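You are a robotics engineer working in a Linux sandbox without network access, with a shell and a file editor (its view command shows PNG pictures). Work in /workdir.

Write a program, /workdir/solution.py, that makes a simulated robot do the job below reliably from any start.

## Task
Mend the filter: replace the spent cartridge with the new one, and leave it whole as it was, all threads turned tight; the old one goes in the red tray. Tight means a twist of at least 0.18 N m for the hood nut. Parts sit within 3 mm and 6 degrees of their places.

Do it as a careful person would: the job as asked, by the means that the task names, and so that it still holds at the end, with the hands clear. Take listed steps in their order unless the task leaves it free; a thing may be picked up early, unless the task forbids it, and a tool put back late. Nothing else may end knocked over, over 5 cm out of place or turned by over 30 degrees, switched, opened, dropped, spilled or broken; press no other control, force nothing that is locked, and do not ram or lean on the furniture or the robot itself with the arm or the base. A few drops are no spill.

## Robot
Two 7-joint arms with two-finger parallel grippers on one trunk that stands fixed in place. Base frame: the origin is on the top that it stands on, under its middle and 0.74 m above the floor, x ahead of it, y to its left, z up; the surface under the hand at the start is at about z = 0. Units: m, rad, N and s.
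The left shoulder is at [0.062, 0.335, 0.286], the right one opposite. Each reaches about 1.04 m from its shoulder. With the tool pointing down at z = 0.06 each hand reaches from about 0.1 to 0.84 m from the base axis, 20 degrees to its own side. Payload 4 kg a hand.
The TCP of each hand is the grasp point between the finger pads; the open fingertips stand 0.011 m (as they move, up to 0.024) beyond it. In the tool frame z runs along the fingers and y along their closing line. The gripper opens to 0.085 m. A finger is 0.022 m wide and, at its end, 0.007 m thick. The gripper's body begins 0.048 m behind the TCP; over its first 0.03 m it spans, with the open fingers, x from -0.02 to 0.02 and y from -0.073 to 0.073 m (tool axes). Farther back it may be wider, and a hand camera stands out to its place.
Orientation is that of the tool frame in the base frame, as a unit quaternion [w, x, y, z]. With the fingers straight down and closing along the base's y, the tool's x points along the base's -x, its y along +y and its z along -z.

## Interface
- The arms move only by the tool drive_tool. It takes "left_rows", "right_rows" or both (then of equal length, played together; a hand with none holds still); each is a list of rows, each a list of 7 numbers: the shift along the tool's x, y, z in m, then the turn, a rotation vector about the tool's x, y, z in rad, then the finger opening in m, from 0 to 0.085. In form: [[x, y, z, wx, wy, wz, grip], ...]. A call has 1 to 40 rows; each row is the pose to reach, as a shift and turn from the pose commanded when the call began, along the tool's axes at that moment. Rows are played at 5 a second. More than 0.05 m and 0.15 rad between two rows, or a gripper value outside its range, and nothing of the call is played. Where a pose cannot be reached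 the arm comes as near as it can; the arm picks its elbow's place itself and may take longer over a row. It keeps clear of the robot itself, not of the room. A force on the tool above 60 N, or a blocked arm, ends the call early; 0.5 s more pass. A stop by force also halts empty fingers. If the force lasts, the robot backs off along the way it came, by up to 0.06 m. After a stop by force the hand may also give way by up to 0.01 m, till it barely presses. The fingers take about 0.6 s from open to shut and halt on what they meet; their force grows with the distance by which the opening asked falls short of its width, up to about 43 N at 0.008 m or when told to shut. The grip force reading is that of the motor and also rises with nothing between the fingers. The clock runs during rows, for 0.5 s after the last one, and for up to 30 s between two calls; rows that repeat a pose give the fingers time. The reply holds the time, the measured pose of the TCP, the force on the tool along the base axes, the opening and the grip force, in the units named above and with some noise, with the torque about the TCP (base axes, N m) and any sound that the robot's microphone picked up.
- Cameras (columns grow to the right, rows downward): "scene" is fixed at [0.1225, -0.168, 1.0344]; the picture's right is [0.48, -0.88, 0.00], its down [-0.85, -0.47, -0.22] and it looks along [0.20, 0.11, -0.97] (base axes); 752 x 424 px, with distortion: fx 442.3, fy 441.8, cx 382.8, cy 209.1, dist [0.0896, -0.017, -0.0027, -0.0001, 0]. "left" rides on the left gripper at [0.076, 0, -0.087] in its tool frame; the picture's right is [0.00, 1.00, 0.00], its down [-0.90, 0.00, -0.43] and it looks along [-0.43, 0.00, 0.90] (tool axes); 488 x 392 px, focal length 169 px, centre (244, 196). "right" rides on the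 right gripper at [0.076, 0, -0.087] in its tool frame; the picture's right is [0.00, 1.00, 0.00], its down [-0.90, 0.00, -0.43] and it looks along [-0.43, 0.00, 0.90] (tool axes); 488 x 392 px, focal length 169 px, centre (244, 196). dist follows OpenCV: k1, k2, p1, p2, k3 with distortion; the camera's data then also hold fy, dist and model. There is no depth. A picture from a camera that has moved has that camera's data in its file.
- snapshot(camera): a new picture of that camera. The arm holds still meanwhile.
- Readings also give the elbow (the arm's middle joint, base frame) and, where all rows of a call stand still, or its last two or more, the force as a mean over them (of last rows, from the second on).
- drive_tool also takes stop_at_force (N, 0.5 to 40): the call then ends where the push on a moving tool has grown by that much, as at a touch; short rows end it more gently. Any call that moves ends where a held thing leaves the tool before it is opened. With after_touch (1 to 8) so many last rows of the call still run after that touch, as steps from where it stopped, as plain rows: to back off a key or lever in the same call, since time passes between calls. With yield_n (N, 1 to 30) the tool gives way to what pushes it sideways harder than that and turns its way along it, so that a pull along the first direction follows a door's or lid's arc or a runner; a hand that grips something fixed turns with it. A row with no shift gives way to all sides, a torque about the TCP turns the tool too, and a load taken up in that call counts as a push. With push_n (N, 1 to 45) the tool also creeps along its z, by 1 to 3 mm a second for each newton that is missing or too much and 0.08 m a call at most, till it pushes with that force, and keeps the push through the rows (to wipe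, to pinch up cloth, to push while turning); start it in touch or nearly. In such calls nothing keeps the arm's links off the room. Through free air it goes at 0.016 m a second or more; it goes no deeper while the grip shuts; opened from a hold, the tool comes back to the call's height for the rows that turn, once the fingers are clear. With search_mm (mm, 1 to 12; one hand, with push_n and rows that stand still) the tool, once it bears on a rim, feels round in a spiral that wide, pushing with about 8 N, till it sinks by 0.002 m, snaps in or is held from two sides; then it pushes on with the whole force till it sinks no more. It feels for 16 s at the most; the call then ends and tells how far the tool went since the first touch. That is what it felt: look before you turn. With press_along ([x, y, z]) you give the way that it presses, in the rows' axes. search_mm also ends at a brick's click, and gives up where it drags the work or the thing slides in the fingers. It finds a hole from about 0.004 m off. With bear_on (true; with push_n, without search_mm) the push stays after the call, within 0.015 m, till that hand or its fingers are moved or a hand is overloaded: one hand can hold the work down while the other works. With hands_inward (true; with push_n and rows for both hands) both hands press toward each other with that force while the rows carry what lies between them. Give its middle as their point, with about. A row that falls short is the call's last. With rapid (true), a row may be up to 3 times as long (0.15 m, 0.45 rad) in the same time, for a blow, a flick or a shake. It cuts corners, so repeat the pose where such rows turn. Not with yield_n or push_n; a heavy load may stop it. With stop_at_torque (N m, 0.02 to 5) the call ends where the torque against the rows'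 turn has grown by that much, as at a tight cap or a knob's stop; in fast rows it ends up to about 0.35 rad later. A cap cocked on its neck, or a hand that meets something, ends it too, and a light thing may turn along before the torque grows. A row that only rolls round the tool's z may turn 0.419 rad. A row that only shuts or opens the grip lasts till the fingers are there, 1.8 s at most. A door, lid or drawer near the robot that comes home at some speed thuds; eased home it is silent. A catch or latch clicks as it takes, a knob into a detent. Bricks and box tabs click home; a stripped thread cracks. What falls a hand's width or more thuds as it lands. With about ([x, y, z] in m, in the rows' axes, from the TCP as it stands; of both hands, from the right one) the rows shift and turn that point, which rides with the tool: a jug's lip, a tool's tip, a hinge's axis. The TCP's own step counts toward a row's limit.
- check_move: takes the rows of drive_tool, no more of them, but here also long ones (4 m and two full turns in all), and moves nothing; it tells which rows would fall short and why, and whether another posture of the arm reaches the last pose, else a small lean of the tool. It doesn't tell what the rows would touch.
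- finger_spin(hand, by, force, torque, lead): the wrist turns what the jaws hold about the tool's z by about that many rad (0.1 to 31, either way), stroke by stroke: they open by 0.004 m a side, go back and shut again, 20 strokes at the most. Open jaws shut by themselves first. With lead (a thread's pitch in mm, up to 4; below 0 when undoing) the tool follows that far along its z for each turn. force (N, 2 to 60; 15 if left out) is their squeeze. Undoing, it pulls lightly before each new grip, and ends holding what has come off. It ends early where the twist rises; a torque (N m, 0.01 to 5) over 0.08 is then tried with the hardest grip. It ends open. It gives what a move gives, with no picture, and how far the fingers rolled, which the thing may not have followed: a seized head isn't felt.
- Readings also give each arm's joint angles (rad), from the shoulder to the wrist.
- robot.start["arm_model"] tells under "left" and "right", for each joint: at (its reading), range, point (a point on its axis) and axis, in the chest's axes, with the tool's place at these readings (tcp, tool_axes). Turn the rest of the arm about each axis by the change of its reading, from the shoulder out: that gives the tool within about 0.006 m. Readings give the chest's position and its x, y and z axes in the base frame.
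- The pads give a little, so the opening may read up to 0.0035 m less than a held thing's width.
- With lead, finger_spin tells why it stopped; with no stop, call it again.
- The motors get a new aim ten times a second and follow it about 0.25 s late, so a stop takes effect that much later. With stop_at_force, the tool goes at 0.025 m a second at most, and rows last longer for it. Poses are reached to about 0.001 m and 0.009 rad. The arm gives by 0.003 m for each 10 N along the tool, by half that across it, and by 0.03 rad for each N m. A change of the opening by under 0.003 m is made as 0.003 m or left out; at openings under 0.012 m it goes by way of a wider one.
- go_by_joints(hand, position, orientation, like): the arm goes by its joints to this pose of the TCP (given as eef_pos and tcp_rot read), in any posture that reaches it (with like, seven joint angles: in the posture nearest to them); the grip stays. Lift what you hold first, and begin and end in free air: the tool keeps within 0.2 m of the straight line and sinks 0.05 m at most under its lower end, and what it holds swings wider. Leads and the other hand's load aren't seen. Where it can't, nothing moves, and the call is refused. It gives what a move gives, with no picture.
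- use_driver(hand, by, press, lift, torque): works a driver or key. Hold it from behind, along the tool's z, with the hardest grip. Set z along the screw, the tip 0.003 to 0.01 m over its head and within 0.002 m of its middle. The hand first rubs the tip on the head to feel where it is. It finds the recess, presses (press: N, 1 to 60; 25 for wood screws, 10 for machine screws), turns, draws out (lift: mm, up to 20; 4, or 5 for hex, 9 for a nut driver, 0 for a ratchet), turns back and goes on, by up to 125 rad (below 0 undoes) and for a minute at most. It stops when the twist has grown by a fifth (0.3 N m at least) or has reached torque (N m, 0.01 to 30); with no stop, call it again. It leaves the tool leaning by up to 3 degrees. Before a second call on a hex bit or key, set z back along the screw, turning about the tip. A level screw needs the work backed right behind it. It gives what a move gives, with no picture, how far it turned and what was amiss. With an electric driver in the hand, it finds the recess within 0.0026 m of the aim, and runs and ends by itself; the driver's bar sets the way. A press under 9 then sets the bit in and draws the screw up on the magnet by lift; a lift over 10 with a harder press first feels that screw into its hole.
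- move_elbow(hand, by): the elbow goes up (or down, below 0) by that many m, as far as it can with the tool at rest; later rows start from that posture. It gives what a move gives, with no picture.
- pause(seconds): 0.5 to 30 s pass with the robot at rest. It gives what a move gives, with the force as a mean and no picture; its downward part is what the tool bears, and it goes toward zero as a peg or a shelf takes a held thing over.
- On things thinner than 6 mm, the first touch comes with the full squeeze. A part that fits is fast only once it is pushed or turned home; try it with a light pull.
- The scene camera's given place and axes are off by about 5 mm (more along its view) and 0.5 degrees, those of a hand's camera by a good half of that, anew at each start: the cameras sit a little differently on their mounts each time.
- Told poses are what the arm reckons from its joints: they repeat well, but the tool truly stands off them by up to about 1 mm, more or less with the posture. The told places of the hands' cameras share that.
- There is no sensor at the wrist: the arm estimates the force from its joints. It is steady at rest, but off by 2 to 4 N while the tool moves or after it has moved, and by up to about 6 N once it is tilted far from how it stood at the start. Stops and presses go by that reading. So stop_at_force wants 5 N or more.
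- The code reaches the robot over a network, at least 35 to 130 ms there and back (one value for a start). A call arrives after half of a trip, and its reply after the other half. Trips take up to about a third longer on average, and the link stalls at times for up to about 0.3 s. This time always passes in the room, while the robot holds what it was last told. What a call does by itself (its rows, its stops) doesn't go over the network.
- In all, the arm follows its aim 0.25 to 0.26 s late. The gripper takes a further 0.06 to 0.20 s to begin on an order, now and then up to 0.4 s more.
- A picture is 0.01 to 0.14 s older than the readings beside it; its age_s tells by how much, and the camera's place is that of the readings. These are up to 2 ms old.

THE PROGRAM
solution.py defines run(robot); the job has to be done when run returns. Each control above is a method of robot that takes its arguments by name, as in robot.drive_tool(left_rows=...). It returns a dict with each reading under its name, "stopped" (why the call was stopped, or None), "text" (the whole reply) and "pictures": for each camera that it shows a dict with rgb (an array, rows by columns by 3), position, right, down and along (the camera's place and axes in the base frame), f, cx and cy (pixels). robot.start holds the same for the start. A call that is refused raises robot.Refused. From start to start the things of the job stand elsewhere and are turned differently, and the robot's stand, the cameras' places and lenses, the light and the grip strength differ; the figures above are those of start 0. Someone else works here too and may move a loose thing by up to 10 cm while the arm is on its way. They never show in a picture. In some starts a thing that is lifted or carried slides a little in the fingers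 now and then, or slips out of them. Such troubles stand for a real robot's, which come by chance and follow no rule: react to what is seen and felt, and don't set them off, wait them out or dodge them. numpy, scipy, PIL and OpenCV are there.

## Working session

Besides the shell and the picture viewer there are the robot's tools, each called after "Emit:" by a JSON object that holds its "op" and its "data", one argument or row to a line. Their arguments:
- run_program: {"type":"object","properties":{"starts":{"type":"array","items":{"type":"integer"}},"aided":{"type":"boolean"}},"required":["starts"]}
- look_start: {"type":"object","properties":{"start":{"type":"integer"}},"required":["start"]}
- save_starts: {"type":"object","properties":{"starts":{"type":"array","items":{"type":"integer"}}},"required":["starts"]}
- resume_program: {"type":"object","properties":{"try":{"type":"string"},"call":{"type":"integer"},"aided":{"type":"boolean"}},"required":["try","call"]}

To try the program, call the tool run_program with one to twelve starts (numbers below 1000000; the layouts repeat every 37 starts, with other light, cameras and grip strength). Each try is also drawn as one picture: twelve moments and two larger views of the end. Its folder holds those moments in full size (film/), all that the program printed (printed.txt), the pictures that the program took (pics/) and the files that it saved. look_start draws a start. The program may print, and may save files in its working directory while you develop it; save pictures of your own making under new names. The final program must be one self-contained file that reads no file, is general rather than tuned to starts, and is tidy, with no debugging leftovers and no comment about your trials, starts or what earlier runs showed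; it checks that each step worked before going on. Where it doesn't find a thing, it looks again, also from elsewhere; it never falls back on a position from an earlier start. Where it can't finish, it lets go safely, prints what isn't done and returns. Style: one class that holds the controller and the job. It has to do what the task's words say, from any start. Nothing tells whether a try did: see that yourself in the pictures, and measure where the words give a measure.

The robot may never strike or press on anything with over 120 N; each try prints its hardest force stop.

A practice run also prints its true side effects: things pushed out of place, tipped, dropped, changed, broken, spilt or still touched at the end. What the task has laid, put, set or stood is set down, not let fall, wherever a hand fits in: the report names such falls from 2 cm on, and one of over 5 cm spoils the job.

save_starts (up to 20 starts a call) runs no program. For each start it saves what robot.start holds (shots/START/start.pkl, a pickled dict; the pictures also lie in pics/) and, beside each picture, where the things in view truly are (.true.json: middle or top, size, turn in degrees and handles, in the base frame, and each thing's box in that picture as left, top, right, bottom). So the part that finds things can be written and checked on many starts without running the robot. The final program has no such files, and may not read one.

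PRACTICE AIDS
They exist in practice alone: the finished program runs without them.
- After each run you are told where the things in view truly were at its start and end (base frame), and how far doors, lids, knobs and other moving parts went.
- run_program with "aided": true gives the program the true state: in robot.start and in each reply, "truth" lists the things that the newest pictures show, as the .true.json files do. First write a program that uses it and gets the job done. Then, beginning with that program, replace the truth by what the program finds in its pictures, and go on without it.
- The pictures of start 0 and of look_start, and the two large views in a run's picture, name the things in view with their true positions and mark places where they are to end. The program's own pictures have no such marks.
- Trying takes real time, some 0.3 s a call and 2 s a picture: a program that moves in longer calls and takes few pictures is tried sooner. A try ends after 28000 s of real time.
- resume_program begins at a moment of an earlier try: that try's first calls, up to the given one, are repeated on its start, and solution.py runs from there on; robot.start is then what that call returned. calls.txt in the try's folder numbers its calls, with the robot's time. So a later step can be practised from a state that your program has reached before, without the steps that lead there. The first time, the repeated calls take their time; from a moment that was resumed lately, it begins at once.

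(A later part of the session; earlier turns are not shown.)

Emit:
{"op": "run_program", "data": {
  "starts": [0,7,11,13],
  "aided": true
}}

```text
start 0: the program ran to its end; ended at 1098 s after 733 calls; force stops 0; side effects: none; picture: runs/017_start0/film.png
truly, at the start (base frame, m): filter tub middle [0.236, -0.107, 0.033], turned -54.0 degrees; new cartridge middle [0.376, -0.126, 0.028], turned 65.0 degrees; fan hood middle [0.236, -0.107, 0.066], turned -54.0 degrees; hood nut middle [0.202, -0.06, 0.072], turned -54.0 degrees; hood nut middle [0.27, -0.154, 0.072], turned -54.0 degrees; red tray top [0.31, 0.127, 0.004], turned -102.0 degrees; fume filter leaflet middle [0.619, -0.176, 0.133], turned -91.0 degrees; extruder cover middle [0.39, -0.495, 0.007], turned -84.0 degrees; extruder body middle [0.38, -0.595, 0.011], turned -98.0 degrees; tension lever middle [0.27, -0.529, 0.007], turned -80.0 degrees; scrap tray middle [0.31, 0.127, 0.013], turned -102.0 degrees; extruder leaflet middle [0.609, -0.73, 0.133], turned -90.0 degrees; pivot bush middle [0.28, -0.62, 0.008], turned -90.0 degrees
truly, at the end (base frame, m): filter tub middle [0.235, -0.105, 0.033], turned -54.0 degrees; fan hood middle [0.234, -0.104, 0.066], turned -54.0 degrees; hood nut middle [0.2, -0.058, 0.072], turned 35.0 degrees; hood nut middle [0.269, -0.151, 0.072], turned 21.0 degrees; spent cartridge middle [0.312, 0.131, 0.032], turned -11.0 degrees; scrap tray middle [0.31, 0.127, 0.013], turned -102.0 degrees; pivot bush middle [0.28, -0.62, 0.008], turned -90.0 degrees; tension lever middle [0.27, -0.529, 0.007], turned -80.0 degrees; fume filter leaflet middle [0.619, -0.176, 0.133], turned -91.0 degrees; extruder body middle [0.38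, -0.595, 0.011], turned -98.0 degrees; idler bearing middle [0.28, -0.84, 0.004], turned -90.0 degrees
While trying to put the hood on: the hood met something on its way down
A nut is tight, at a twist of about 0.49 N m.
While trying to tighten the second nut: the hood isn't seen where it should be
While trying to tighten the second nut: the hood isn't seen where it should be
A nut is tight, at a twist of about 0.00 N m.
The filter is mended.

start 7: the program ran to its end; ended at 614 s after 372 calls; force stops 0; side effects: none; picture: runs/017_start7/film.png
truly, at the start (base frame, m): filter tub middle [0.493, 0.383, 0.033], turned -113.0 degrees; new cartridge middle [0.599, 0.311, 0.028], turned 9.0 degrees; fan hood middle [0.493, 0.383, 0.066], turned -113.0 degrees; hood nut middle [0.515, 0.436, 0.072], turned -113.0 degrees; hood nut middle [0.47, 0.329, 0.072], turned -113.0 degrees; red tray top [0.723, 0.468, 0.004], turned -146.0 degrees; extruder cover middle [0.35, 0.081, 0.007], turned -129.0 degrees; extruder body middle [0.272, 0.018, 0.011], turned -143.0 degrees; tension lever middle [0.241, 0.142, 0.007], turned -125.0 degrees; pivot bush middle [0.184, 0.071, 0.008], turned -135.0 degrees; extruder leaflet middle [0.338, -0.24, 0.133], turned -135.0 degrees; scrap tray middle [0.723, 0.468, 0.013], turned -146.0 degrees; fume filter leaflet middle [0.733, 0.149, 0.133], turned -138.0 degrees
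truly, at the end (base frame, m): filter tub middle [0.5, 0.397, 0.033], turned -102.0 degrees; new cartridge middle [0.599, 0.311, 0.028], turned 9.0 degrees; fan hood middle [0.5, 0.397, 0.066], turned -102.0 degrees; hood nut middle [0.406, 0.425, 0.021], turned 50.0 degrees; hood nut middle [0.608, 0.403, 0.021], turned 39.0 degrees; red tray top [0.723, 0.468, 0.004], turned -146.0 degrees; scrap tray middle [0.723, 0.468, 0.013], turned -146.0 degrees; fume filter leaflet middle [0.733, 0.149, 0.133], turned -138.0 degrees; extruder leaflet middle [0.338, -0.24, 0.133], turned -135.0 degrees; extruder body middle [0.272, 0.018, 0.011], turned -143.0 degrees; hex screwdriver middle [0.008, -0.265, 0.076], turned -135.0 degrees; feed knob middle [0.088, -0.131, 0.007], turned 45.0 degrees; pivot bush middle [0.184, 0.071, 0.008], turned -135.0 degrees; cap screw middle [0.043, -0.233, 0.022], turned 45.0 degrees; extruder cover middle [0.35, 0.081, 0.007], turned -129.0 degrees; idler bearing middle [0.028, -0.085, 0.004], turned -135.0 degrees
While trying to find the parts: the label of the tub isn't to be seen
While trying to find the parts: the label of the tub isn't to be seen
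While trying to take the second nut off: the nut isn't seen where it was put
While trying to take the second nut off: the nut doesn't stay where it is
While trying to take the second nut off: the nut doesn't stay where it is
While trying to take the second nut off: the nut doesn't stay where it is
While trying to take the second nut off: the nut doesn't stay where it is
Not done: take the second nut off; take the hood off; put the spent cartridge in the tray; put the new cartridge in; put the hood on; put the first nut on; tighten the first nut; put the second nut on; tighten the second nut; set the filter straight; check the result

start 11: the program ran to its end; ended at 1130 s after 766 calls; force stops 0; side effects: none; picture: runs/017_start11/film.png
truly, at the start (base frame, m): filter tub middle [0.473, 0.049, 0.033], turned -9.0 degrees; new cartridge middle [0.46, -0.075, 0.028], turned -36.0 degrees; fan hood middle [0.473, 0.049, 0.066], turned -9.0 degrees; hood nut middle [0.416, 0.058, 0.072], turned -9.0 degrees; hood nut middle [0.531, 0.04, 0.072], turned -9.0 degrees; red tray top [0.179, 0.076, 0.004], turned 26.0 degrees; fume filter leaflet middle [0.536, 0.273, 0.133], turned -5.0 degrees; scrap tray middle [0.179, 0.076, 0.013], turned 26.0 degrees
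truly, at the end (base frame, m): filter tub middle [0.512, 0.117, 0.033], turned -50.0 degrees; new cartridge middle [0.514, 0.119, 0.036], turned -50.0 degrees; fan hood middle [0.511, 0.118, 0.066], turned -50.0 degrees; hood nut middle [0.558, -0.051, 0.021], turned 102.0 degrees; hood nut middle [0.549, 0.073, 0.072], turned 63.0 degrees; spent cartridge middle [0.178, 0.076, 0.032], turned 115.0 degrees; red tray top [0.179, 0.076, 0.004], turned 26.0 degrees; fume filter leaflet middle [0.541, 0.29, 0.133], turned -7.0 degrees; extruder cover middle [0.795, 0.09, 0.007], turned 6.0 degrees; tension lever middle [0.829, -0.03, 0.007], turned 10.0 degrees; extruder body middle [0.895, 0.08, 0.011], turned -8.0 degrees; scrap tray middle [0.179, 0.076, 0.013], turned 26.0 degrees; pivot bush middle [0.92, -0.02, 0.008], turned 0.0 degrees
While trying to find the parts: the label of the tub isn't to be seen
While trying to put the hood on: the hood met something on its way down
While trying to put the hood on: the hood met something on its way down
While trying to put the hood on: the hood met something on its way down
While trying to put the hood on: the hood met something on its way down
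While trying to put the first nut on: the nut met something on its way down
While trying to put the first nut on: the nut met something on its way down
While trying to tighten the first nut: the hood isn't seen where it should be
While trying to tighten the first nut: the hood isn't seen where it should be
While trying to tighten the first nut: the hood isn't seen where it should be
While trying to tighten the first nut: the hood isn't seen where it should be
While trying to tighten the first nut: the hood isn't seen where it should be
Not done: tighten the first nut; put the second nut on; tighten the second nut; set the filter straight; check the result

start 13: the program ran to its end; ended at 1222 s after 799 calls; force stops 0; side effects: none; picture: runs/017_start13/film.png
truly, at the start (base frame, m): filter tub middle [0.266, -0.066, 0.033], turned -111.0 degrees; new cartridge middle [0.166, -0.212, 0.028], turned -156.0 degrees; fan hood middle [0.266, -0.066, 0.066], turned -111.0 degrees; hood nut middle [0.287, -0.012, 0.072], turned -111.0 degrees; hood nut middle [0.245, -0.12, 0.072], turned -111.0 degrees; red tray top [0.252, 0.217, 0.004], turned -89.0 degrees; fume filter leaflet middle [0.506, 0.025, 0.133], turned -91.0 degrees; extruder cover middle [0.29, -0.395, 0.007], turned -84.0 degrees; extruder body middle [0.28, -0.495, 0.011], turned -98.0 degrees; extruder leaflet middle [0.509, -0.63, 0.133], turned -90.0 degrees; scrap tray middle [0.252, 0.217, 0.013], turned -89.0 degrees; tension lever middle [0.17, -0.429, 0.007], turned -80.0 degrees
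truly, at the end (base frame, m): filter tub middle [0.296, -0.14, 0.033], turned -176.0 degrees; fan hood middle [0.297, -0.141, 0.066], turned -176.0 degrees; hood nut middle [0.354, -0.137, 0.072], turned -69.0 degrees; hood nut middle [0.238, -0.144, 0.072], turned -46.0 degrees; spent cartridge middle [0.253, 0.215, 0.032], turned -90.0 degrees; red tray top [0.252, 0.217, 0.004], turned -89.0 degrees; extruder cover middle [0.29, -0.395, 0.007], turned -84.0 degrees; fume filter leaflet middle [0.506, 0.025, 0.133], turned -91.0 degrees; tension lever middle [0.17, -0.429, 0.007], turned -80.0 degrees; extruder body middle [0.28, -0.495, 0.011], turned -98.0 degrees; pivot bush middle [0.18, -0.52, 0.008], turned -90.0 degrees; extruder leaflet middle [0.509, -0.63, 0.133], turned -90.0 degrees; scrap tray middle [0.252, 0.217, 0.013], turned -89.0 degrees; feed knob middle [0.255, -0.73, 0.007], turned 90.0 degrees; idler bearing middle [0.18, -0.74, 0.004], turned -90.0 degrees; cap screw middle [0.295, -0.8, 0.022], turned 90.0 degrees
While trying to put the hood on: the fingers met something on their way to the hood
A nut is tight, at a twist of about 0.28 N m.
While trying to put the second nut on: the nut met something on its way down
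While trying to put the second nut on: the nut met something on its way down
While trying to tighten the second nut: the hood isn't seen where it should be
While trying to tighten the second nut: the hood isn't seen where it should be
While trying to tighten the second nut: the hood isn't seen where it should be
While trying to tighten the second nut: the hood isn't seen where it should be
While trying to tighten the second nut: the hood isn't seen where it should be
Not done: tighten the second nut; set the filter straight; check the result
```

```bash
cd /workdir; cat > dev/lg.sh <<'E'
#!/bin/bash
# lg.sh run from to [all]
awk -v a=$2 -v b=$3 '$1>=a && $1<=b' /workdir/runs/$1/log.txt | sed -e "s/{'stop_at_force': \([0-9]*\)}/SF\1/; s/{'push_n': \([0-9]*\)}/P\1/; s/, / /g; s/-0\.0\([] ]\)/0\1/g; s/\([[ ]\)0\.0\([] ]\)/\10\2/g; s/\([[ ]\)0\.0\([] ]\)/\10\2/g; s/\([[ -]\)0\./\1./g; s/  */ /g; s/the commanded pose is now the measured one//; s/stopped in row/STOP/; s/ (.* hand)//" | if [ -z "$4" ]; then grep -v ' \. [lr] '; else cat; fi | cut -c1-${W:-230}
E
chmod +x dev/lg.sh; grep -E "STEP|TROUBLE" runs/017_start0/log.txt; dev/lg.sh 017_start0 165 330
```

```text
0 0.0 STEP find the parts
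19 39.1 STEP take the first nut off
89 201.0 STEP take the second nut off
160 357.6 STEP take the hood off
180 385.9 STEP put the spent cartridge in the tray
198 413.5 STEP put the new cartridge in
234 457.2 STEP put the hood on
272 500.1 TROUBLE the hood met something on its way down ['put_on', 'set_down']
302 529.1 STEP put the first nut on
339 567.8 STEP tighten the first nut
491 781.8 STEP put the second nut on
524 816.4 STEP tighten the second nut
667 1020.2 TROUBLE the hood isn't seen where it should be ['tighten', 'gauge', 'gauge']
690 1045.9 TROUBLE the hood isn't seen where it should be ['tighten', 'gauge', 'gauge']
712 1070.0 STEP set the filter straight
727 1092.0 STEP check the result
167 365.6 gauge tub [238.1 -99.9 33.0] -54.2 tilt0.0 f0.69 ERR [.1 1.1 0] yaw -54.0 tilt 0 
171 369.4 gauge tub [237.5 -100.0 33.0] -54.2 tilt0.0 f0.66 ERR [-.5 1.0 0] yaw -54.0 tilt 0 
174 373.9 gauge | held hood [233.5 -279.4 133.4] -84.1 tilt0.4 f0.81 ERR [.5 .6 .4] yaw -84.0 tilt 0 
180 385.9 spot 0 True [.96] hood [233.5 -279.8 20.0] -84.3 tilt0.0 f0.93 ERR [.5 .2 0] yaw -84.0 tilt 0
180 385.9 STEP put the spent cartridge in the tray
183 390.8 spot 0 True [.92] tub [237.8 -99.1 33.0] -54.7 tilt0.0 f0.92 ERR [-.2 1.9 0] yaw -54.0 tilt 0
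185 394.9 gauge tub [238.1 -99.2 33.0] -54.3 tilt0.0 f0.78 ERR [.1 1.8 0] yaw -54.0 tilt 0 
189 398.7 gauge tub [238.0 -99.7 33.0] -54.6 tilt0.0 f0.94 ERR [0 1.3 0] yaw -54.0 tilt 0 
192 403.6 gauge | held spent [310.6 134.0 108.3] -11.6 tilt1.0 f0.98 ERR [-.4 1.0 -.7] yaw -11.0 tilt 0 
192 403.6 spot 0 True [.95] tray [310.0 128.8 4.0] 78.4 tilt0.0 f0.31 ERR [0 1.8 0] yaw -102.0 tilt None
198 413.5 spot .05 True [.89] spent [311.7 131.7 32.3] -11.3 tilt0.1 f0.98 ERR [-.3 .7 .3] yaw -11.0 tilt 0
198 413.5 STEP put the new cartridge in
200 415.8 spot 0 True [.8] new c [378.7 -124.5 28.0] -25.4 tilt0.0 f0.96 ERR [2.7 1.5 0] yaw 65.0 tilt 0
202 417.3 spot 0 True [.78] new c [379.2 -124.4 28.0] -25.3 tilt0.0 f0.81 ERR [3.2 1.6 0] yaw 65.0 tilt 0
204 419.5 spot 0 True [.77] new c [376.0 -125.8 28.0] 64.6 tilt0.0 f0.97 ERR [0 .2 0] yaw 65.0 tilt 0
206 423.8 gauge new c [375.8 -125.8 28.0] 64.7 tilt0.0 f0.97 ERR [-.2 .2 0] yaw 65.0 tilt 0 
213 430.5 gauge new c [375.7 -125.2 27.6] 64.6 tilt0.2 f0.95 ERR [-.3 .8 -.4] yaw 65.0 tilt 0 
216 436.7 gauge | held new c [239.4 -98.9 109.2] -54.3 tilt0.5 f0.95 ERR [.4 1.1 .2] yaw -54.0 tilt 0 
216 436.7 spot 0 True [.97] tub [238.2 -99.8 33.0] -54.2 tilt0.0 f0.93 ERR [.2 1.2 0] yaw -54.0 tilt 0
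218 438.6 gauge tub [238.5 -99.8 33.0] -54.1 tilt0.0 f0.89 ERR [.5 1.2 0] yaw -54.0 tilt 0 | held new c [239.8 -98.7 78.3] -54.7 tilt0.1 f0.95 ERR [-.2 1.3 -.7] yaw -54.0 tilt 0 
224 443.7 gauge tub [238.6 -99.7 33.0] -54.2 tilt0.0 f0.88 ERR [.6 1.3 0] yaw -54.0 tilt 0 | held new c [240.5 -99.2 77.8] -53.9 tilt0.1 f0.94 ERR [.5 .8 -.2] yaw -54.0 tilt 0 
230 448.8 gauge tub [238.5 -99.5 33.0] -54.1 tilt0.0 f0.92 ERR [.5 1.5 0] yaw -54.0 tilt 0 | held new c [240.7 -98.4 77.9] -53.9 tilt0.3 f0.94 ERR [.7 .6 -.1] yaw -54.0 tilt 1 
234 457.2 spot 0 True [.98] tub [238.8 -99.4 33.0] -54.0 tilt0.0 f0.90 ERR [.8 1.6 0] yaw -54.0 tilt 0
234 457.2 seat new c [240.4 -98.3 36.0] -54.0 tilt0.0 f0.99 ERR [.4 .7 0] yaw -54.0 tilt 0
234 457.2 STEP put the hood on
236 460.0 spot 0 True [.96] hood [233.2 -279.5 20.0] -84.1 tilt0.0 f0.84 ERR [.2 .5 0] yaw -84.0 tilt 0
238 465.6 gauge hood [232.9 -279.8 20.0] -84.2 tilt0.0 f0.82 ERR [-.1 .2 0] yaw -84.0 tilt 0 
243 470.2 gauge hood [233.3 -279.1 19.8] -84.2 tilt0.1 f0.76 ERR [.3 .9 -.2] yaw -84.0 tilt 0 
246 475.3 gauge | held hood [240.9 -99.7 133.0] -54.0 tilt0.3 f0.79 ERR [-.1 .3 0] yaw -54.0 tilt 0 
246 475.3 spot 0 True [.87] tub [238.6 -99.6 33.0] -55.7 tilt0.0 f0.82 ERR [.6 1.4 0] yaw -54.0 tilt 0
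252 481.3 gauge tub [238.3 -99.0 33.0] -54.8 tilt0.0 f0.81 ERR [.3 2.0 0] yaw -54.0 tilt 0 | held hood [239.6 -99.3 89.8] -55.7 tilt0.3 f0.77 ERR [.6 .7 -.2] yaw -55.0 tilt 0 
258 486.4 gauge tub [238.2 -99.1 33.0] -54.9 tilt0.0 f0.89 ERR [.2 1.9 0] yaw -54.0 tilt 0 | held hood [239.0 -97.8 89.7] -54.7 tilt0.3 f0.77 ERR [0 1.2 -.3] yaw -54.0 tilt 0 
264 491.5 gauge tub [238.5 -99.3 33.0] -55.1 tilt0.0 f0.74 ERR [.5 1.7 0] yaw -54.0 tilt 0 | held hood [239.7 -98.6 89.0] -54.7 tilt0.5 f0.77 ERR [.7 .4 0] yaw -54.0 tilt 0 
270 496.7 gauge tub [238.4 -99.2 33.0] -55.3 tilt0.0 f0.80 ERR [.4 1.8 0] yaw -54.0 tilt 0 | held hood [238.8 -98.7 90.1] -55.2 tilt0.3 f0.79 ERR [-.2 .3 .1] yaw -55.0 tilt 0 
272 500.1 TROUBLE the hood met something on its way down ['put_on' 'set_down']
275 502.9 gauge | held hood [239.6 -97.9 133.5] -55.3 tilt1.4 f0.72 ERR [.6 1.1 -.5] yaw -55.0 tilt 2 
275 502.9 spot 0 True [.89] tub [238.7 -99.4 33.0] -53.4 tilt0.0 f0.77 ERR [.7 .6 0] yaw -54.0 tilt 0
281 509.0 gauge tub [238.3 -99.2 33.0] -55.0 tilt0.0 f0.79 ERR [.3 .8 0] yaw -54.0 tilt 0 | held hood [239.5 -98.6 90.2] -53.8 tilt0.3 f0.74 ERR [.5 .4 .2] yaw -53.0 tilt 1 
285 512.1 gauge tub [238.6 -98.9 33.0] -55.2 tilt0.0 f0.76 ERR [.6 1.1 0] yaw -54.0 tilt 0 | held hood [239.7 -98.4 89.6] -54.9 tilt0.2 f0.74 ERR [.7 .6 -.4] yaw -54.0 tilt 1 
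288 514.3 gauge tub [238.3 -99.0 33.0] -55.1 tilt0.0 f0.79 ERR [.3 1.0 0] yaw -54.0 tilt 0 | held hood [239.5 -97.9 89.9] -54.9 tilt0.2 f0.75 ERR [.5 1.1 -.1] yaw -54.0 tilt 1 
292 517.5 gauge tub [237.9 -99.3 33.0] -55.0 tilt0.0 f0.83 ERR [-.1 .7 0] yaw -54.0 tilt 0 | held hood [239.2 -98.2 89.7] -55.4 tilt0.3 f0.74 ERR [.2 .8 -.3] yaw -55.0 tilt 1 
298 522.5 gauge tub [238.7 -99.3 33.0] -55.4 tilt0.0 f0.83 ERR [.7 .7 0] yaw -54.0 tilt 0 | held hood [238.0 -98.4 89.5] -54.9 tilt0.2 f0.73 ERR [0 .6 -.5] yaw -54.0 tilt 1 
302 529.1 spot 0 True [.95] tub [238.6 -99.7 33.0] -54.8 tilt0.0 f0.52 ERR [.6 .3 0] yaw -54.0 tilt 0
302 529.1 seat hood [238.6 -99.7 66.0] -54.8 tilt0.0 f0.81 ERR [.6 .3 0] yaw -54.0 tilt 0
302 529.1 STEP put the first nut on
304 531.2 spot 0 True [.84] nut [150.8 -159.4 20.5] 158.6 tilt0.0 f0.92 ERR [.8 .6 -.5] yaw 76.0 tilt 0
306 535.7 gauge nut [150.6 -159.5 20.5] 158.4 tilt0.0 f0.86 ERR [.6 .5 -.5] yaw 76.0 tilt 0 
310 538.9 gauge nut [150.6 -159.6 20.2] 158.4 tilt0.2 f0.87 ERR [.6 .4 -.8] yaw 77.0 tilt 0 
313 543.4 gauge | held nut [274.1 -146.4 120.9] 157.4 tilt0.1 f0.90 ERR [.1 .6 -.1] yaw 76.0 tilt 0 
313 543.4 spot 0 True [.81] tub [238.3 -98.9 33.0] -54.2 tilt0.0 f0.85 ERR [.3 1.1 0] yaw -54.0 tilt 0
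318 548.3 gauge tub [238.6 -99.0 33.0] -54.3 tilt0.0 f0.87 ERR [.6 1.0 0] yaw -54.0 tilt 0 | held nut [273.1 -145.1 90.4] 157.4 tilt0.2 f0.81 ERR [.1 .9 -.6] yaw 76.0 tilt 0 
324 553.4 gauge tub [238.5 -99.1 33.0] -54.3 tilt0.0 f0.88 ERR [.5 .9 0] yaw -54.0 tilt 0 | held nut [273.4 -145.9 90.8] 157.9 tilt0.3 f0.83 ERR [.4 1.1 -1.2] yaw 76.0 tilt 0 
328 556.6 gauge tub [238.5 -98.8 33.0] -54.3 tilt0.0 f0.89 ERR [.5 1.2 0] yaw -54.0 tilt 0 | held nut [273.5 -146.1 90.2] 157.4 tilt0.4 f0.84 ERR [.5 .9 -.8] yaw 76.0 tilt 1 
```

```bash
cd /workdir && W=150 dev/lg.sh 017_start0 440 492 all; W=150 dev/lg.sh 017_start0 650 670 all
```

```text
440 728.8 . l 5 [0 0 0 0 0 .2618 0] P13 -> [.2815 -.1457 .103] w .024 g 40.9 F [-.1 3.2 12.5] T -.19 j7 -1.346
441 728.8 gauge tub [244.5 -100.4 33.0] -50.9 tilt0.0 f0.71 ERR [.5 .6 0] yaw -51.0 tilt 0 
442 730.6 . l 5 [0 0 0 0 0 .2618 0] P13 -> [.2816 -.1459 .103] w .024 g 41.4 F [-2.7 3.3 12.2] T -.14 j7 -1.131
443 730.6 gauge tub [244.6 -100.3 33.0] -50.7 tilt0.0 f0.72 ERR [.6 .7 0] yaw -51.0 tilt 0 
444 732.5 . l 5 [0 0 0 0 0 .2618 0] P13 -> [.2815 -.146 .103] w .024 g 40.7 F [-.8 .8 13.3] T -.03 j7 -.92
445 732.5 gauge tub [244.6 -100.0 33.0] -51.2 tilt0.0 f0.62 ERR [.6 1.0 0] yaw -51.0 tilt 0 
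446 734.4 . l 5 [0 0 0 0 0 .2618 0] P13 -> [.2815 -.1462 .103] w .024 g 40.5 F [-.5 2.7 11.8] T -.04 j7 -.705
447 734.4 gauge tub [244.9 -99.9 33.0] -51.5 tilt0.0 f0.92 ERR [.9 1.1 0] yaw -51.0 tilt 0 
448 736.2 . l 5 [0 0 0 0 0 .2618 0] P13 -> [.2814 -.1464 .1029] w .024 g 41.4 F [-1.7 3.3 12.0] T -.03 j7 -.494
449 736.2 gauge tub [244.8 -100.0 33.0] -51.1 tilt0.0 f0.91 ERR [.8 1.0 0] yaw -51.0 tilt 0 
450 738.1 . l 5 [0 0 0 0 0 .2618 0] P13 -> [.2812 -.1464 .1029] w .024 g 41.1 F [-2.2 .4 13.2] T .14 j7 -.281
451 738.1 gauge tub [244.2 -100.5 33.0] -51.3 tilt0.0 f0.89 ERR [.2 .5 0] yaw -51.0 tilt 0 
452 739.9 . l 5 [0 0 0 0 0 .2618 0] P13 -> [.2809 -.1466 .1028] w .024 g 41.3 F [-1.9 2.9 13.0] T -.03 j7 -.063
453 739.9 gauge tub [243.9 -100.5 33.0] -50.7 tilt0.0 f0.91 ERR [-.1 .5 0] yaw -51.0 tilt 0 
454 741.8 . l 5 [0 0 0 0 0 .2618 0] P13 -> [.2807 -.1466 .1028] w .024 g 40.6 F [-1.2 2.5 14.5] T -.02 j7 .148
455 741.8 gauge tub [244.4 -100.1 33.0] -51.2 tilt0.0 f0.86 ERR [.4 .9 0] yaw -51.0 tilt 0 
456 743.7 . l 5 [0 0 0 0 0 .2618 0] P13 -> [.2806 -.1466 .1027] w .024 g 40.8 F [-2.0 .4 11.6] T -.09 j7 .368
457 743.7 gauge tub [244.0 -100.7 33.0] -51.2 tilt0.0 f0.59 ERR [0 .3 0] yaw -51.0 tilt 0 
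458 745.6 . l 5 [0 0 0 0 0 .2618 0] P13 -> [.2806 -.1467 .1026] w .024 g 40.7 F [-1.8 2.5 15.3] T -.15 j7 .583
459 745.6 gauge tub [244.3 -100.6 33.0] -51.1 tilt0.0 f0.84 ERR [.3 .4 0] yaw -51.0 tilt 0 
460 747.5 . l 5 [0 0 0 0 0 .2618 0] P13 -> [.2803 -.1467 .1025] w .024 g 41.0 F [-.8 2.6 12.9] T -.13 j7 .794
461 747.5 gauge tub [244.1 -100.0 33.0] -51.4 tilt0.0 f0.76 ERR [.1 1.0 0] yaw -51.0 tilt 0 
462 749.6 . l 5 [0 0 0 0 0 .2618 0] P13 -> [.2802 -.1468 .1024] w .024 g 40.9 F [-1.5 2.3 11.5] T -.15 j7 1.009
463 749.6 gauge tub [244.3 -99.8 33.0] -51.4 tilt0.0 f0.83 ERR [.3 1.2 0] yaw -51.0 tilt 0 
464 751.5 . l 5 [0 0 0 0 0 .2618 0] P13 -> [.28 -.1465 .1023] w .024 g 41.1 F [-2.1 1.0 12.6] T -.02 j7 1.227
465 751.5 gauge tub [244.1 -100.1 33.0] -51.5 tilt0.0 f0.78 ERR [.1 .9 0] yaw -51.0 tilt 0 
466 753.3 . l 5 [0 0 0 0 0 .2618 0] P13 -> [.28 -.1464 .1023] w .024 g 41.4 F [-1.8 .8 14.0] T -.04 j7 1.447
467 753.3 gauge tub [244.0 -100.3 33.0] -51.6 tilt0.0 f0.76 ERR [0 .7 0] yaw -51.0 tilt 0 
468 755.2 . l 5 [0 0 0 0 0 .2618 0] P13 -> [.28 -.1462 .1022] w .024 g 41.0 F [-1.3 2.8 13.4] T -.1 j7 1.669
469 755.2 gauge tub [244.3 -100.2 33.0] -51.7 tilt0.0 f0.67 ERR [.3 1.8 0] yaw -51.0 tilt 0 
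470 757.0 . l 5 [0 0 0 0 0 .2618 0] P13 -> [.28 -.1459 .1021] w .024 g 40.6 F [-.9 -.2 11.6] T -.09 j7 1.885
471 757.0 gauge tub [244.2 -100.5 33.0] -51.8 tilt0.0 f0.78 ERR [.2 1.5 0] yaw -51.0 tilt 0 
472 763.5 . l 25 [0 0 0 0 0 -4.7103 .038] -> [.2808 -.1446 .0947] w .0381 g 0 F [.1 0 1.0] T .02 j7 -2.0
473 763.5 gauge tub [244.5 -100.4 33.0] -51.5 tilt0.0 f0.72 ERR [.5 1.6 0] yaw -51.0 tilt 0 
474 765.0 . l 3 [-.0022 .0009 -.0098 0 .0034 -.0031 .038] -> [.2811 -.1478 .1044] w .0381 g .1 F [-.9 -.6 -.1] T -.02 j7 -2.016
475 765.9 . l 2 [.0017 -.0012 .0004 0 0 0 .038] -> [.2803 -.1453 .104] w .0381 g 0 F [-.4 -1.4 .5] T -.02 j7 -2.014
476 766.9 . l 2 [-.0004 .0005 0 0 0 0 .038] -> [.2807 -.1462 .1038] w .0381 g .1 F [.2 0 .8] T -.02 j7 -2.014
477 767.8 . l 1 [0 0 0 0 0 0 .021] -> [.2811 -.146 .1039] w .024 g 17.0 F [1.4 -1.5 .9] T -.02 j7 -2.019
478 768.6 . l 1 [0 0 0 0 0 0 0] -> [.2815 -.1459 .1039] w .024 g 41.1 F [1.1 -.5 .9] T -.05 j7 -2.018
479 770.2 . l 5 [0 0 0 0 0 .2618 0] P13 -> [.2815 -.146 .1038] w .024 g 41.2 F [-.4 4.4 10.2] T -.11 j7 -1.796
480 770.2 gauge tub [244.9 -100.3 33.0] -50.6 tilt0.0 f0.68 ERR [-.1 .7 0] yaw -50.0 tilt 0 
481 772.0 . l 5 [0 0 0 0 0 .2618 0] P13 -> [.2815 -.146 .1038] w .024 g 41.5 F [-.1 5.4 14.0] T -.04 j7 -1.585
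482 772.0 gauge tub [244.5 -100.0 33.0] -51.3 tilt0.0 f0.73 ERR [-.5 1.0 0] yaw -50.0 tilt 0 
483 773.9 . l 5 [0 0 0 0 0 .2618 0] P13 -> [.2817 -.1466 .1038] w .024 g 41.4 F [.3 1.3 10.2] T .21 j7 -1.372
484 773.9 gauge tub [246.2 -100.3 33.0] -51.2 tilt0.0 f0.71 ERR [.2 .7 0] yaw -51.0 tilt 0 
485 775.8 . l 5 [0 0 0 0 0 .2618 0] P13 -> [.2817 -.1466 .1037] w .024 g 41.0 F [-.2 2.3 12.2] T .14 j7 -1.161
486 775.8 gauge tub [246.4 -100.5 33.0] -51.3 tilt0.0 f0.75 ERR [.4 .5 0] yaw -51.0 tilt 0 
487 777.7 . l 5 [0 0 0 0 0 .2618 0] P13 -> [.2825 -.1479 .1034] w .0243 g 41.5 F [1.0 .5 13.1] T .45 j7 -.955
488 777.7 gauge tub [249.9 -99.9 33.0] -54.9 tilt0.0 f0.64 ERR [.9 1.1 0] yaw -55.0 tilt 0 
489 779.4 . l 1 [0 0 0 0 0 0 .0403] -> [.2823 -.1479 .1034] w .04 g 0 F [-.6 -.5 1.5] T -.04 j7 -.951
490 780.8 . l 4 [.0003 .0002 -.0366 0 0 0 .0403] -> [.2813 -.1458 .1325] w .04 g 0 F [.1 -.2 .3] T -.1 j7 -.951
491 781.8 . l 2 [.0012 .002 -.0075 -.0079 .0024 -.008 .0403] -> [.2822 -.1483 .1398] w .04 g 0 F [.1 1.1 .5] T -.06 j7 -.953
491 781.8 STEP put the second nut on
492 783.9 . l 8 [.0348 -.106 -.001 .0064 -.0057 .8807 .038] -> [.3258 -.0459 .1398] w .0373 g 0 F [-1.5 -.3 .2] T -.14 j7 -.031
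650 998.1 gauge tub [252.6 -99.9 33.0] -62.2 tilt0.0 f0.78 ERR [-.4 1.1 0] yaw -62.0 tilt 0 
651 1000.0 . l 5 [0 0 0 0 0 .2618 0] P13 -> [.2249 -.0492 .1024] w .0259 g 41.8 F [-1.9 2.4 10.9] T .15 j7 1.688
652 1000.0 gauge tub [252.9 -99.7 33.0] -61.9 tilt0.0 f0.83 ERR [-.1 1.3 0] yaw -62.0 tilt 0 
653 1006.5 . l 25 [0 0 0 0 0 -4.7067 .038] -> [.226 -.0493 .0977] w .0375 g 0 F [-2.0 .8 -.1] T -.1 j7 -2.042
654 1006.5 gauge tub [252.9 -99.6 33.0] -62.5 tilt0.0 f0.78 ERR [-.1 1.4 0] yaw -62.0 tilt 0 
655 1007.7 . l 2 [-.0001 .0003 -.0067 .0007 -.0008 -.0072 .038] -> [.2259 -.0487 .1039] w .0375 g 0 F [0 2.0 -1.3] T -.05 j7 -2.053
656 1009.7 . l 1 [0 0 0 0 0 0 .021] -> [.2257 -.0485 .1038] w .0259 g 21.3 F [.1 1.4 -1.4] T -.07 j7 -2.051
657 1010.6 . l 1 [0 0 0 0 0 0 0] -> [.2258 -.0487 .1041] w .0259 g 41.7 F [.2 1.4 -.7] T -.07 j7 -2.053
658 1012.2 . l 5 [0 0 0 0 0 .2618 0] P13 -> [.2249 -.0497 .102] w .0248 g 36.7 F [-2.2 2.8 9.4] T -.05 j7 -1.836
659 1012.2 gauge tub [252.8 -99.2 33.0] -62.4 tilt0.0 f0.77 ERR [-.2 .8 0] yaw -62.0 tilt 0 
660 1014.5 . l 5 [0 0 0 0 0 .2618 0] P13 -> [.2247 -.0497 .1007] w .024 g 42.5 F [-3.5 2.4 13.3] T .23 j7 -1.637
661 1014.5 gauge tub [252.8 -99.4 33.0] -62.3 tilt0.0 f0.80 ERR [-.2 .6 0] yaw -62.0 tilt 0 
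662 1016.4 . l 5 [0 0 0 0 0 .2618 0] P13 -> [.2245 -.0495 .1005] w .024 g 42.2 F [-3.5 2.2 9.9] T .31 j7 -1.44
663 1016.4 gauge tub [252.7 -99.6 33.0] -62.2 tilt0.0 f0.83 ERR [-.3 .4 0] yaw -62.0 tilt 0 
664 1018.3 . l 5 [0 0 0 0 0 .2618 0] P13 -> [.2245 -.0493 .1003] w .0243 g 42.4 F [-3.4 5.2 13.5] T .42 j7 -1.232
665 1018.3 gauge tub [252.2 -99.2 33.0] -62.3 tilt0.0 f0.81 ERR [-.8 .8 0] yaw -62.0 tilt 0 
666 1020.2 . l 5 [0 0 0 0 0 .2618 0] P13 -> [.2265 -.0512 .1001] w .0243 g 42.9 F [-2.2 2.3 13.8] T .4 j7 -1.019
667 1020.2 gauge tub [252.3 -99.3 33.0] -63.0 tilt0.0 f0.20 ERR [6.3 7.7 0] yaw -72.0 tilt 0 
667 1020.2 TROUBLE the hood isn't seen where it should be ['tighten' 'gauge' 'gauge']
668 1022.8 . l 1 [0 0 0 0 0 0 .0403] -> [.2264 -.0509 .0993] w .04 g .1 F [-1.7 0 .3] T -.05 j7 -1.012
669 1024.4 . l 5 [-.0002 .0002 -.0407 0 0 0 .0403] -> [.2254 -.0491 .1338] w .04 g .1 F [-1.2 -1.4 0] T -.24 j7 -1.018
670 1025.3 . l 2 [.0012 .0017 -.0062 0 0 0 .0403] -> [.2266 -.0511 .1404] w .04 g 0 F [-1.0 -.6 -.6] T -.17 j7 -1.018
```

```bash
cd /workdir && for s in 7 11 13; do grep -E "STEP|TROUBLE" runs/017_start$s/log.txt | cut -c1-150; done; dev/lg.sh 017_start7 0 60 | cut -c1-120
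```

```text
0 0.0 STEP find the parts
23 62.8 TROUBLE the label of the tub isn't to be seen ['survey', 'choose_arm', 'calibrate', 'calibrate', 'orient']
43 107.2 TROUBLE the label of the tub isn't to be seen ['survey', 'choose_arm', 'calibrate', 'calibrate', 'orient']
69 148.8 STEP take the first nut off
131 301.0 STEP take the second nut off
200 458.1 TROUBLE the nut isn't seen where it was put ['put_aside', 'park']
242 495.5 TROUBLE the nut doesn't stay where it is ['put_aside', 'pick', 'grasp', 'hover']
285 534.6 TROUBLE the nut doesn't stay where it is ['put_aside', 'pick', 'grasp', 'hover']
328 573.6 TROUBLE the nut doesn't stay where it is ['put_aside', 'pick', 'grasp', 'hover']
371 612.7 TROUBLE the nut doesn't stay where it is ['put_aside', 'pick', 'grasp', 'hover']
0 0.0 STEP find the parts
22 60.4 TROUBLE the label of the tub isn't to be seen ['survey', 'choose_arm', 'calibrate', 'calibrate', 'orient']
54 115.9 STEP take the first nut off
130 285.0 STEP take the second nut off
209 450.3 STEP take the hood off
229 479.3 STEP put the spent cartridge in the tray
253 514.8 STEP put the new cartridge in
305 593.5 STEP put the hood on
340 634.0 TROUBLE the hood met something on its way down ['put_on', 'set_down']
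369 661.7 TROUBLE the hood met something on its way down ['put_on', 'set_down']
400 691.3 TROUBLE the hood met something on its way down ['put_on', 'set_down']
426 715.9 TROUBLE the hood met something on its way down ['put_on', 'set_down']
458 748.3 STEP put the first nut on
482 778.2 TROUBLE the nut met something on its way down ['put_on', 'set_down']
512 807.6 TROUBLE the nut met something on its way down ['put_on', 'set_down']
547 841.5 STEP tighten the first nut
691 1049.6 TROUBLE the hood isn't seen where it should be ['tighten', 'gauge', 'gauge']
707 1067.5 TROUBLE the hood isn't seen where it should be ['tighten', 'gauge', 'gauge']
723 1084.0 TROUBLE the hood isn't seen where it should be ['tighten', 'gauge', 'gauge']
742 1103.5 TROUBLE the hood isn't seen where it should be ['tighten', 'gauge', 'gauge']
763 1125.5 TROUBLE the hood isn't seen where it should be ['tighten', 'gauge', 'gauge']
0 0.0 STEP find the parts
28 58.8 STEP take the first nut off
100 225.9 STEP take the second nut off
168 381.4 STEP take the hood off
188 410.3 STEP put the spent cartridge in the tray
220 465.1 STEP put the new cartridge in
275 539.1 STEP put the hood on
278 547.8 TROUBLE the fingers met something on their way to the hood ['put_on', 'pick', 'grasp', 'reach_for']
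303 581.0 STEP put the first nut on
334 617.3 STEP tighten the first nut
490 837.2 STEP put the second nut on
527 877.7 TROUBLE the nut met something on its way down ['put_on', 'set_down']
559 908.9 TROUBLE the nut met something on its way down ['put_on', 'set_down']
570 921.8 STEP tighten the second nut
713 1130.0 TROUBLE the hood isn't seen where it should be ['tighten', 'gauge', 'gauge']
735 1152.9 TROUBLE the hood isn't seen where it should be ['tighten', 'gauge', 'gauge']
754 1173.5 TROUBLE the hood isn't seen where it should be ['tighten', 'gauge', 'gauge']
775 1195.1 TROUBLE the hood isn't seen where it should be ['tighten', 'gauge', 'gauge']
796 1217.9 TROUBLE the hood isn't seen where it should be ['tighten', 'gauge', 'gauge']
0 0 STEP find the parts
0 0 spot .8 True [.61 .48 .43] leafl [714.4 153.4 129.9] -137.6 tilt60.0 f0.46 ERR [-18.6 4.4 -3.1] yaw -138.0 tilt 0
0 0 spot .8 True [.89 .89 .91] tub [495.4 380.9 33.0] 67.3 tilt0.0 f0.36 ERR [2.4 -2.1 0] yaw -113.0 tilt 0
0 0 spot .8 True [.95 .95 .46] tray [728.4 466.4 4.0] 36.1 tilt0.0 f0.06 ERR [5.4 -1.6 0] yaw -146.0 tilt None
0 0 spot .8 False [.38 .41 .3 ] new cartridge None
6 27.2 spot 0 True [.91] tub [491.2 382.6 33.0] 66.8 tilt0.0 f0.67 ERR [-1.8 -.4 0] yaw -113.0 tilt 0
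8 29.0 spot 0 True [.91] tub [491.0 382.4 33.0] 66.9 tilt0.0 f0.54 ERR [-2.0 -.6 0] yaw -113.0 tilt 0
10 31.4 spot 0 True [.96] tub [491.1 384.1 33.0] 66.8 tilt0.0 f0.76 ERR [-1.9 1.1 0] yaw -113.0 tilt 0
12 35.0 spot 0 True [.92] tub [491.9 381.0 33.0] 66.9 tilt0.0 f0.58 ERR [-1.1 -2.0 0] yaw -113.0 tilt 0
14 39.6 spot 0 True [.91] tub [493.0 385.4 33.0] 66.6 tilt0.0 f0.56 ERR [0 2.4 0] yaw -113.0 tilt 0
17 46.2 spot 0 True [.93] tub [493.7 381.1 33.0] 66.6 tilt0.0 f0.37 ERR [.7 -1.9 0] yaw -113.0 tilt 0
20 54.0 spot 0 True [.93] tub [494.8 385.6 33.0] 66.8 tilt0.0 f0.58 ERR [1.8 2.6 0] yaw -113.0 tilt 0
23 62.8 spot 0 True [.96] tub [495.2 382.3 33.0] 66.6 tilt0.0 f0.58 ERR [2.2 -.7 0] yaw -113.0 tilt 0
23 62.8 TROUBLE the label of the tub isn't to be seen ['survey' 'choose_arm' 'calibrate' 'calibrate' 'orient']
24 64.2 spot .8 False [.38 .42 .3 ] new cartridge None
26 71.7 spot 0 True [.91] tub [491.1 382.6 33.0] 66.7 tilt0.0 f0.66 ERR [-1.9 -.4 0] yaw -113.0 tilt 0
28 73.3 spot 0 True [.91] tub [491.0 382.5 33.0] 66.9 tilt0.0 f0.53 ERR [-2.0 -.5 0] yaw -113.0 tilt 0
30 75.7 spot 0 True [.96] tub [491.6 384.5 33.0] 66.8 tilt0.0 f0.71 ERR [-1.4 1.5 0] yaw -113.0 tilt 0
32 79.3 spot 0 True [.93] tub [492.1 381.2 33.0] 66.9 tilt0.0 f0.63 ERR [-.9 -1.8 0] yaw -113.0 tilt 0
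34 83.9 spot 0 True [.92] tub [493.0 385.1 33.0] 66.6 tilt0.0 f0.58 ERR [0 2.1 0] yaw -113.0 tilt 0
37 90.7 spot 0 True [.92] tub [493.7 381.2 33.0] 66.7 tilt0.0 f0.38 ERR [.7 -1.8 0] yaw -113.0 tilt 0
40 98.5 spot 0 True [.93] tub [494.7 385.3 33.0] 66.8 tilt0.0 f0.65 ERR [1.7 2.3 0] yaw -113.0 tilt 0
43 107.2 spot 0 True [.96] tub [494.9 382.3 33.0] 66.6 tilt0.0 f0.59 ERR [1.9 -.7 0] yaw -113.0 tilt 0
43 107.2 TROUBLE the label of the tub isn't to be seen ['survey' 'choose_arm' 'calibrate' 'calibrate' 'orient']
44 108.7 spot .8 False [.38 .42 .3 ] new cartridge None
46 116.2 spot 0 True [.91] tub [491.2 382.6 33.0] 66.7 tilt0.0 f0.65 ERR [-1.8 -.4 0] yaw -113.0 tilt 0
48 117.8 spot 0 True [.91] tub [491.0 382.3 33.0] 66.9 tilt0.0 f0.56 ERR [-2.0 -.7 0] yaw -113.0 tilt 0
50 120.2 spot 0 True [.96] tub [491.4 384.3 33.0] 66.9 tilt0.0 f0.78 ERR [-1.6 1.3 0] yaw -113.0 tilt 0
52 123.8 spot 0 True [.93] tub [492.2 380.9 33.0] 66.8 tilt0.0 f0.68 ERR [-.8 -2.1 0] yaw -113.0 tilt 0
54 128.4 spot 0 True [.91] tub [492.6 385.4 33.0] 66.6 tilt0.0 f0.54 ERR [-.4 2.4 0] yaw -113.0 tilt 0
57 135.1 spot 0 True [.92] tub [493.8 381.1 33.0] 66.6 tilt0.0 f0.39 ERR [.8 -1.9 0] yaw -113.0 tilt 0
59 137.1 spot 0 True [.91] tub [495.3 381.9 33.0] -113.4 tilt0.0 f0.45 ERR [2.3 -1.1 0] yaw -113.0 tilt 0
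60 137.1 gauge tub [495.3 382.0 33.0] -113.4 tilt0.0 f0.41 ERR [2.3 -1.0 0] yaw -113.0 tilt 0 
```

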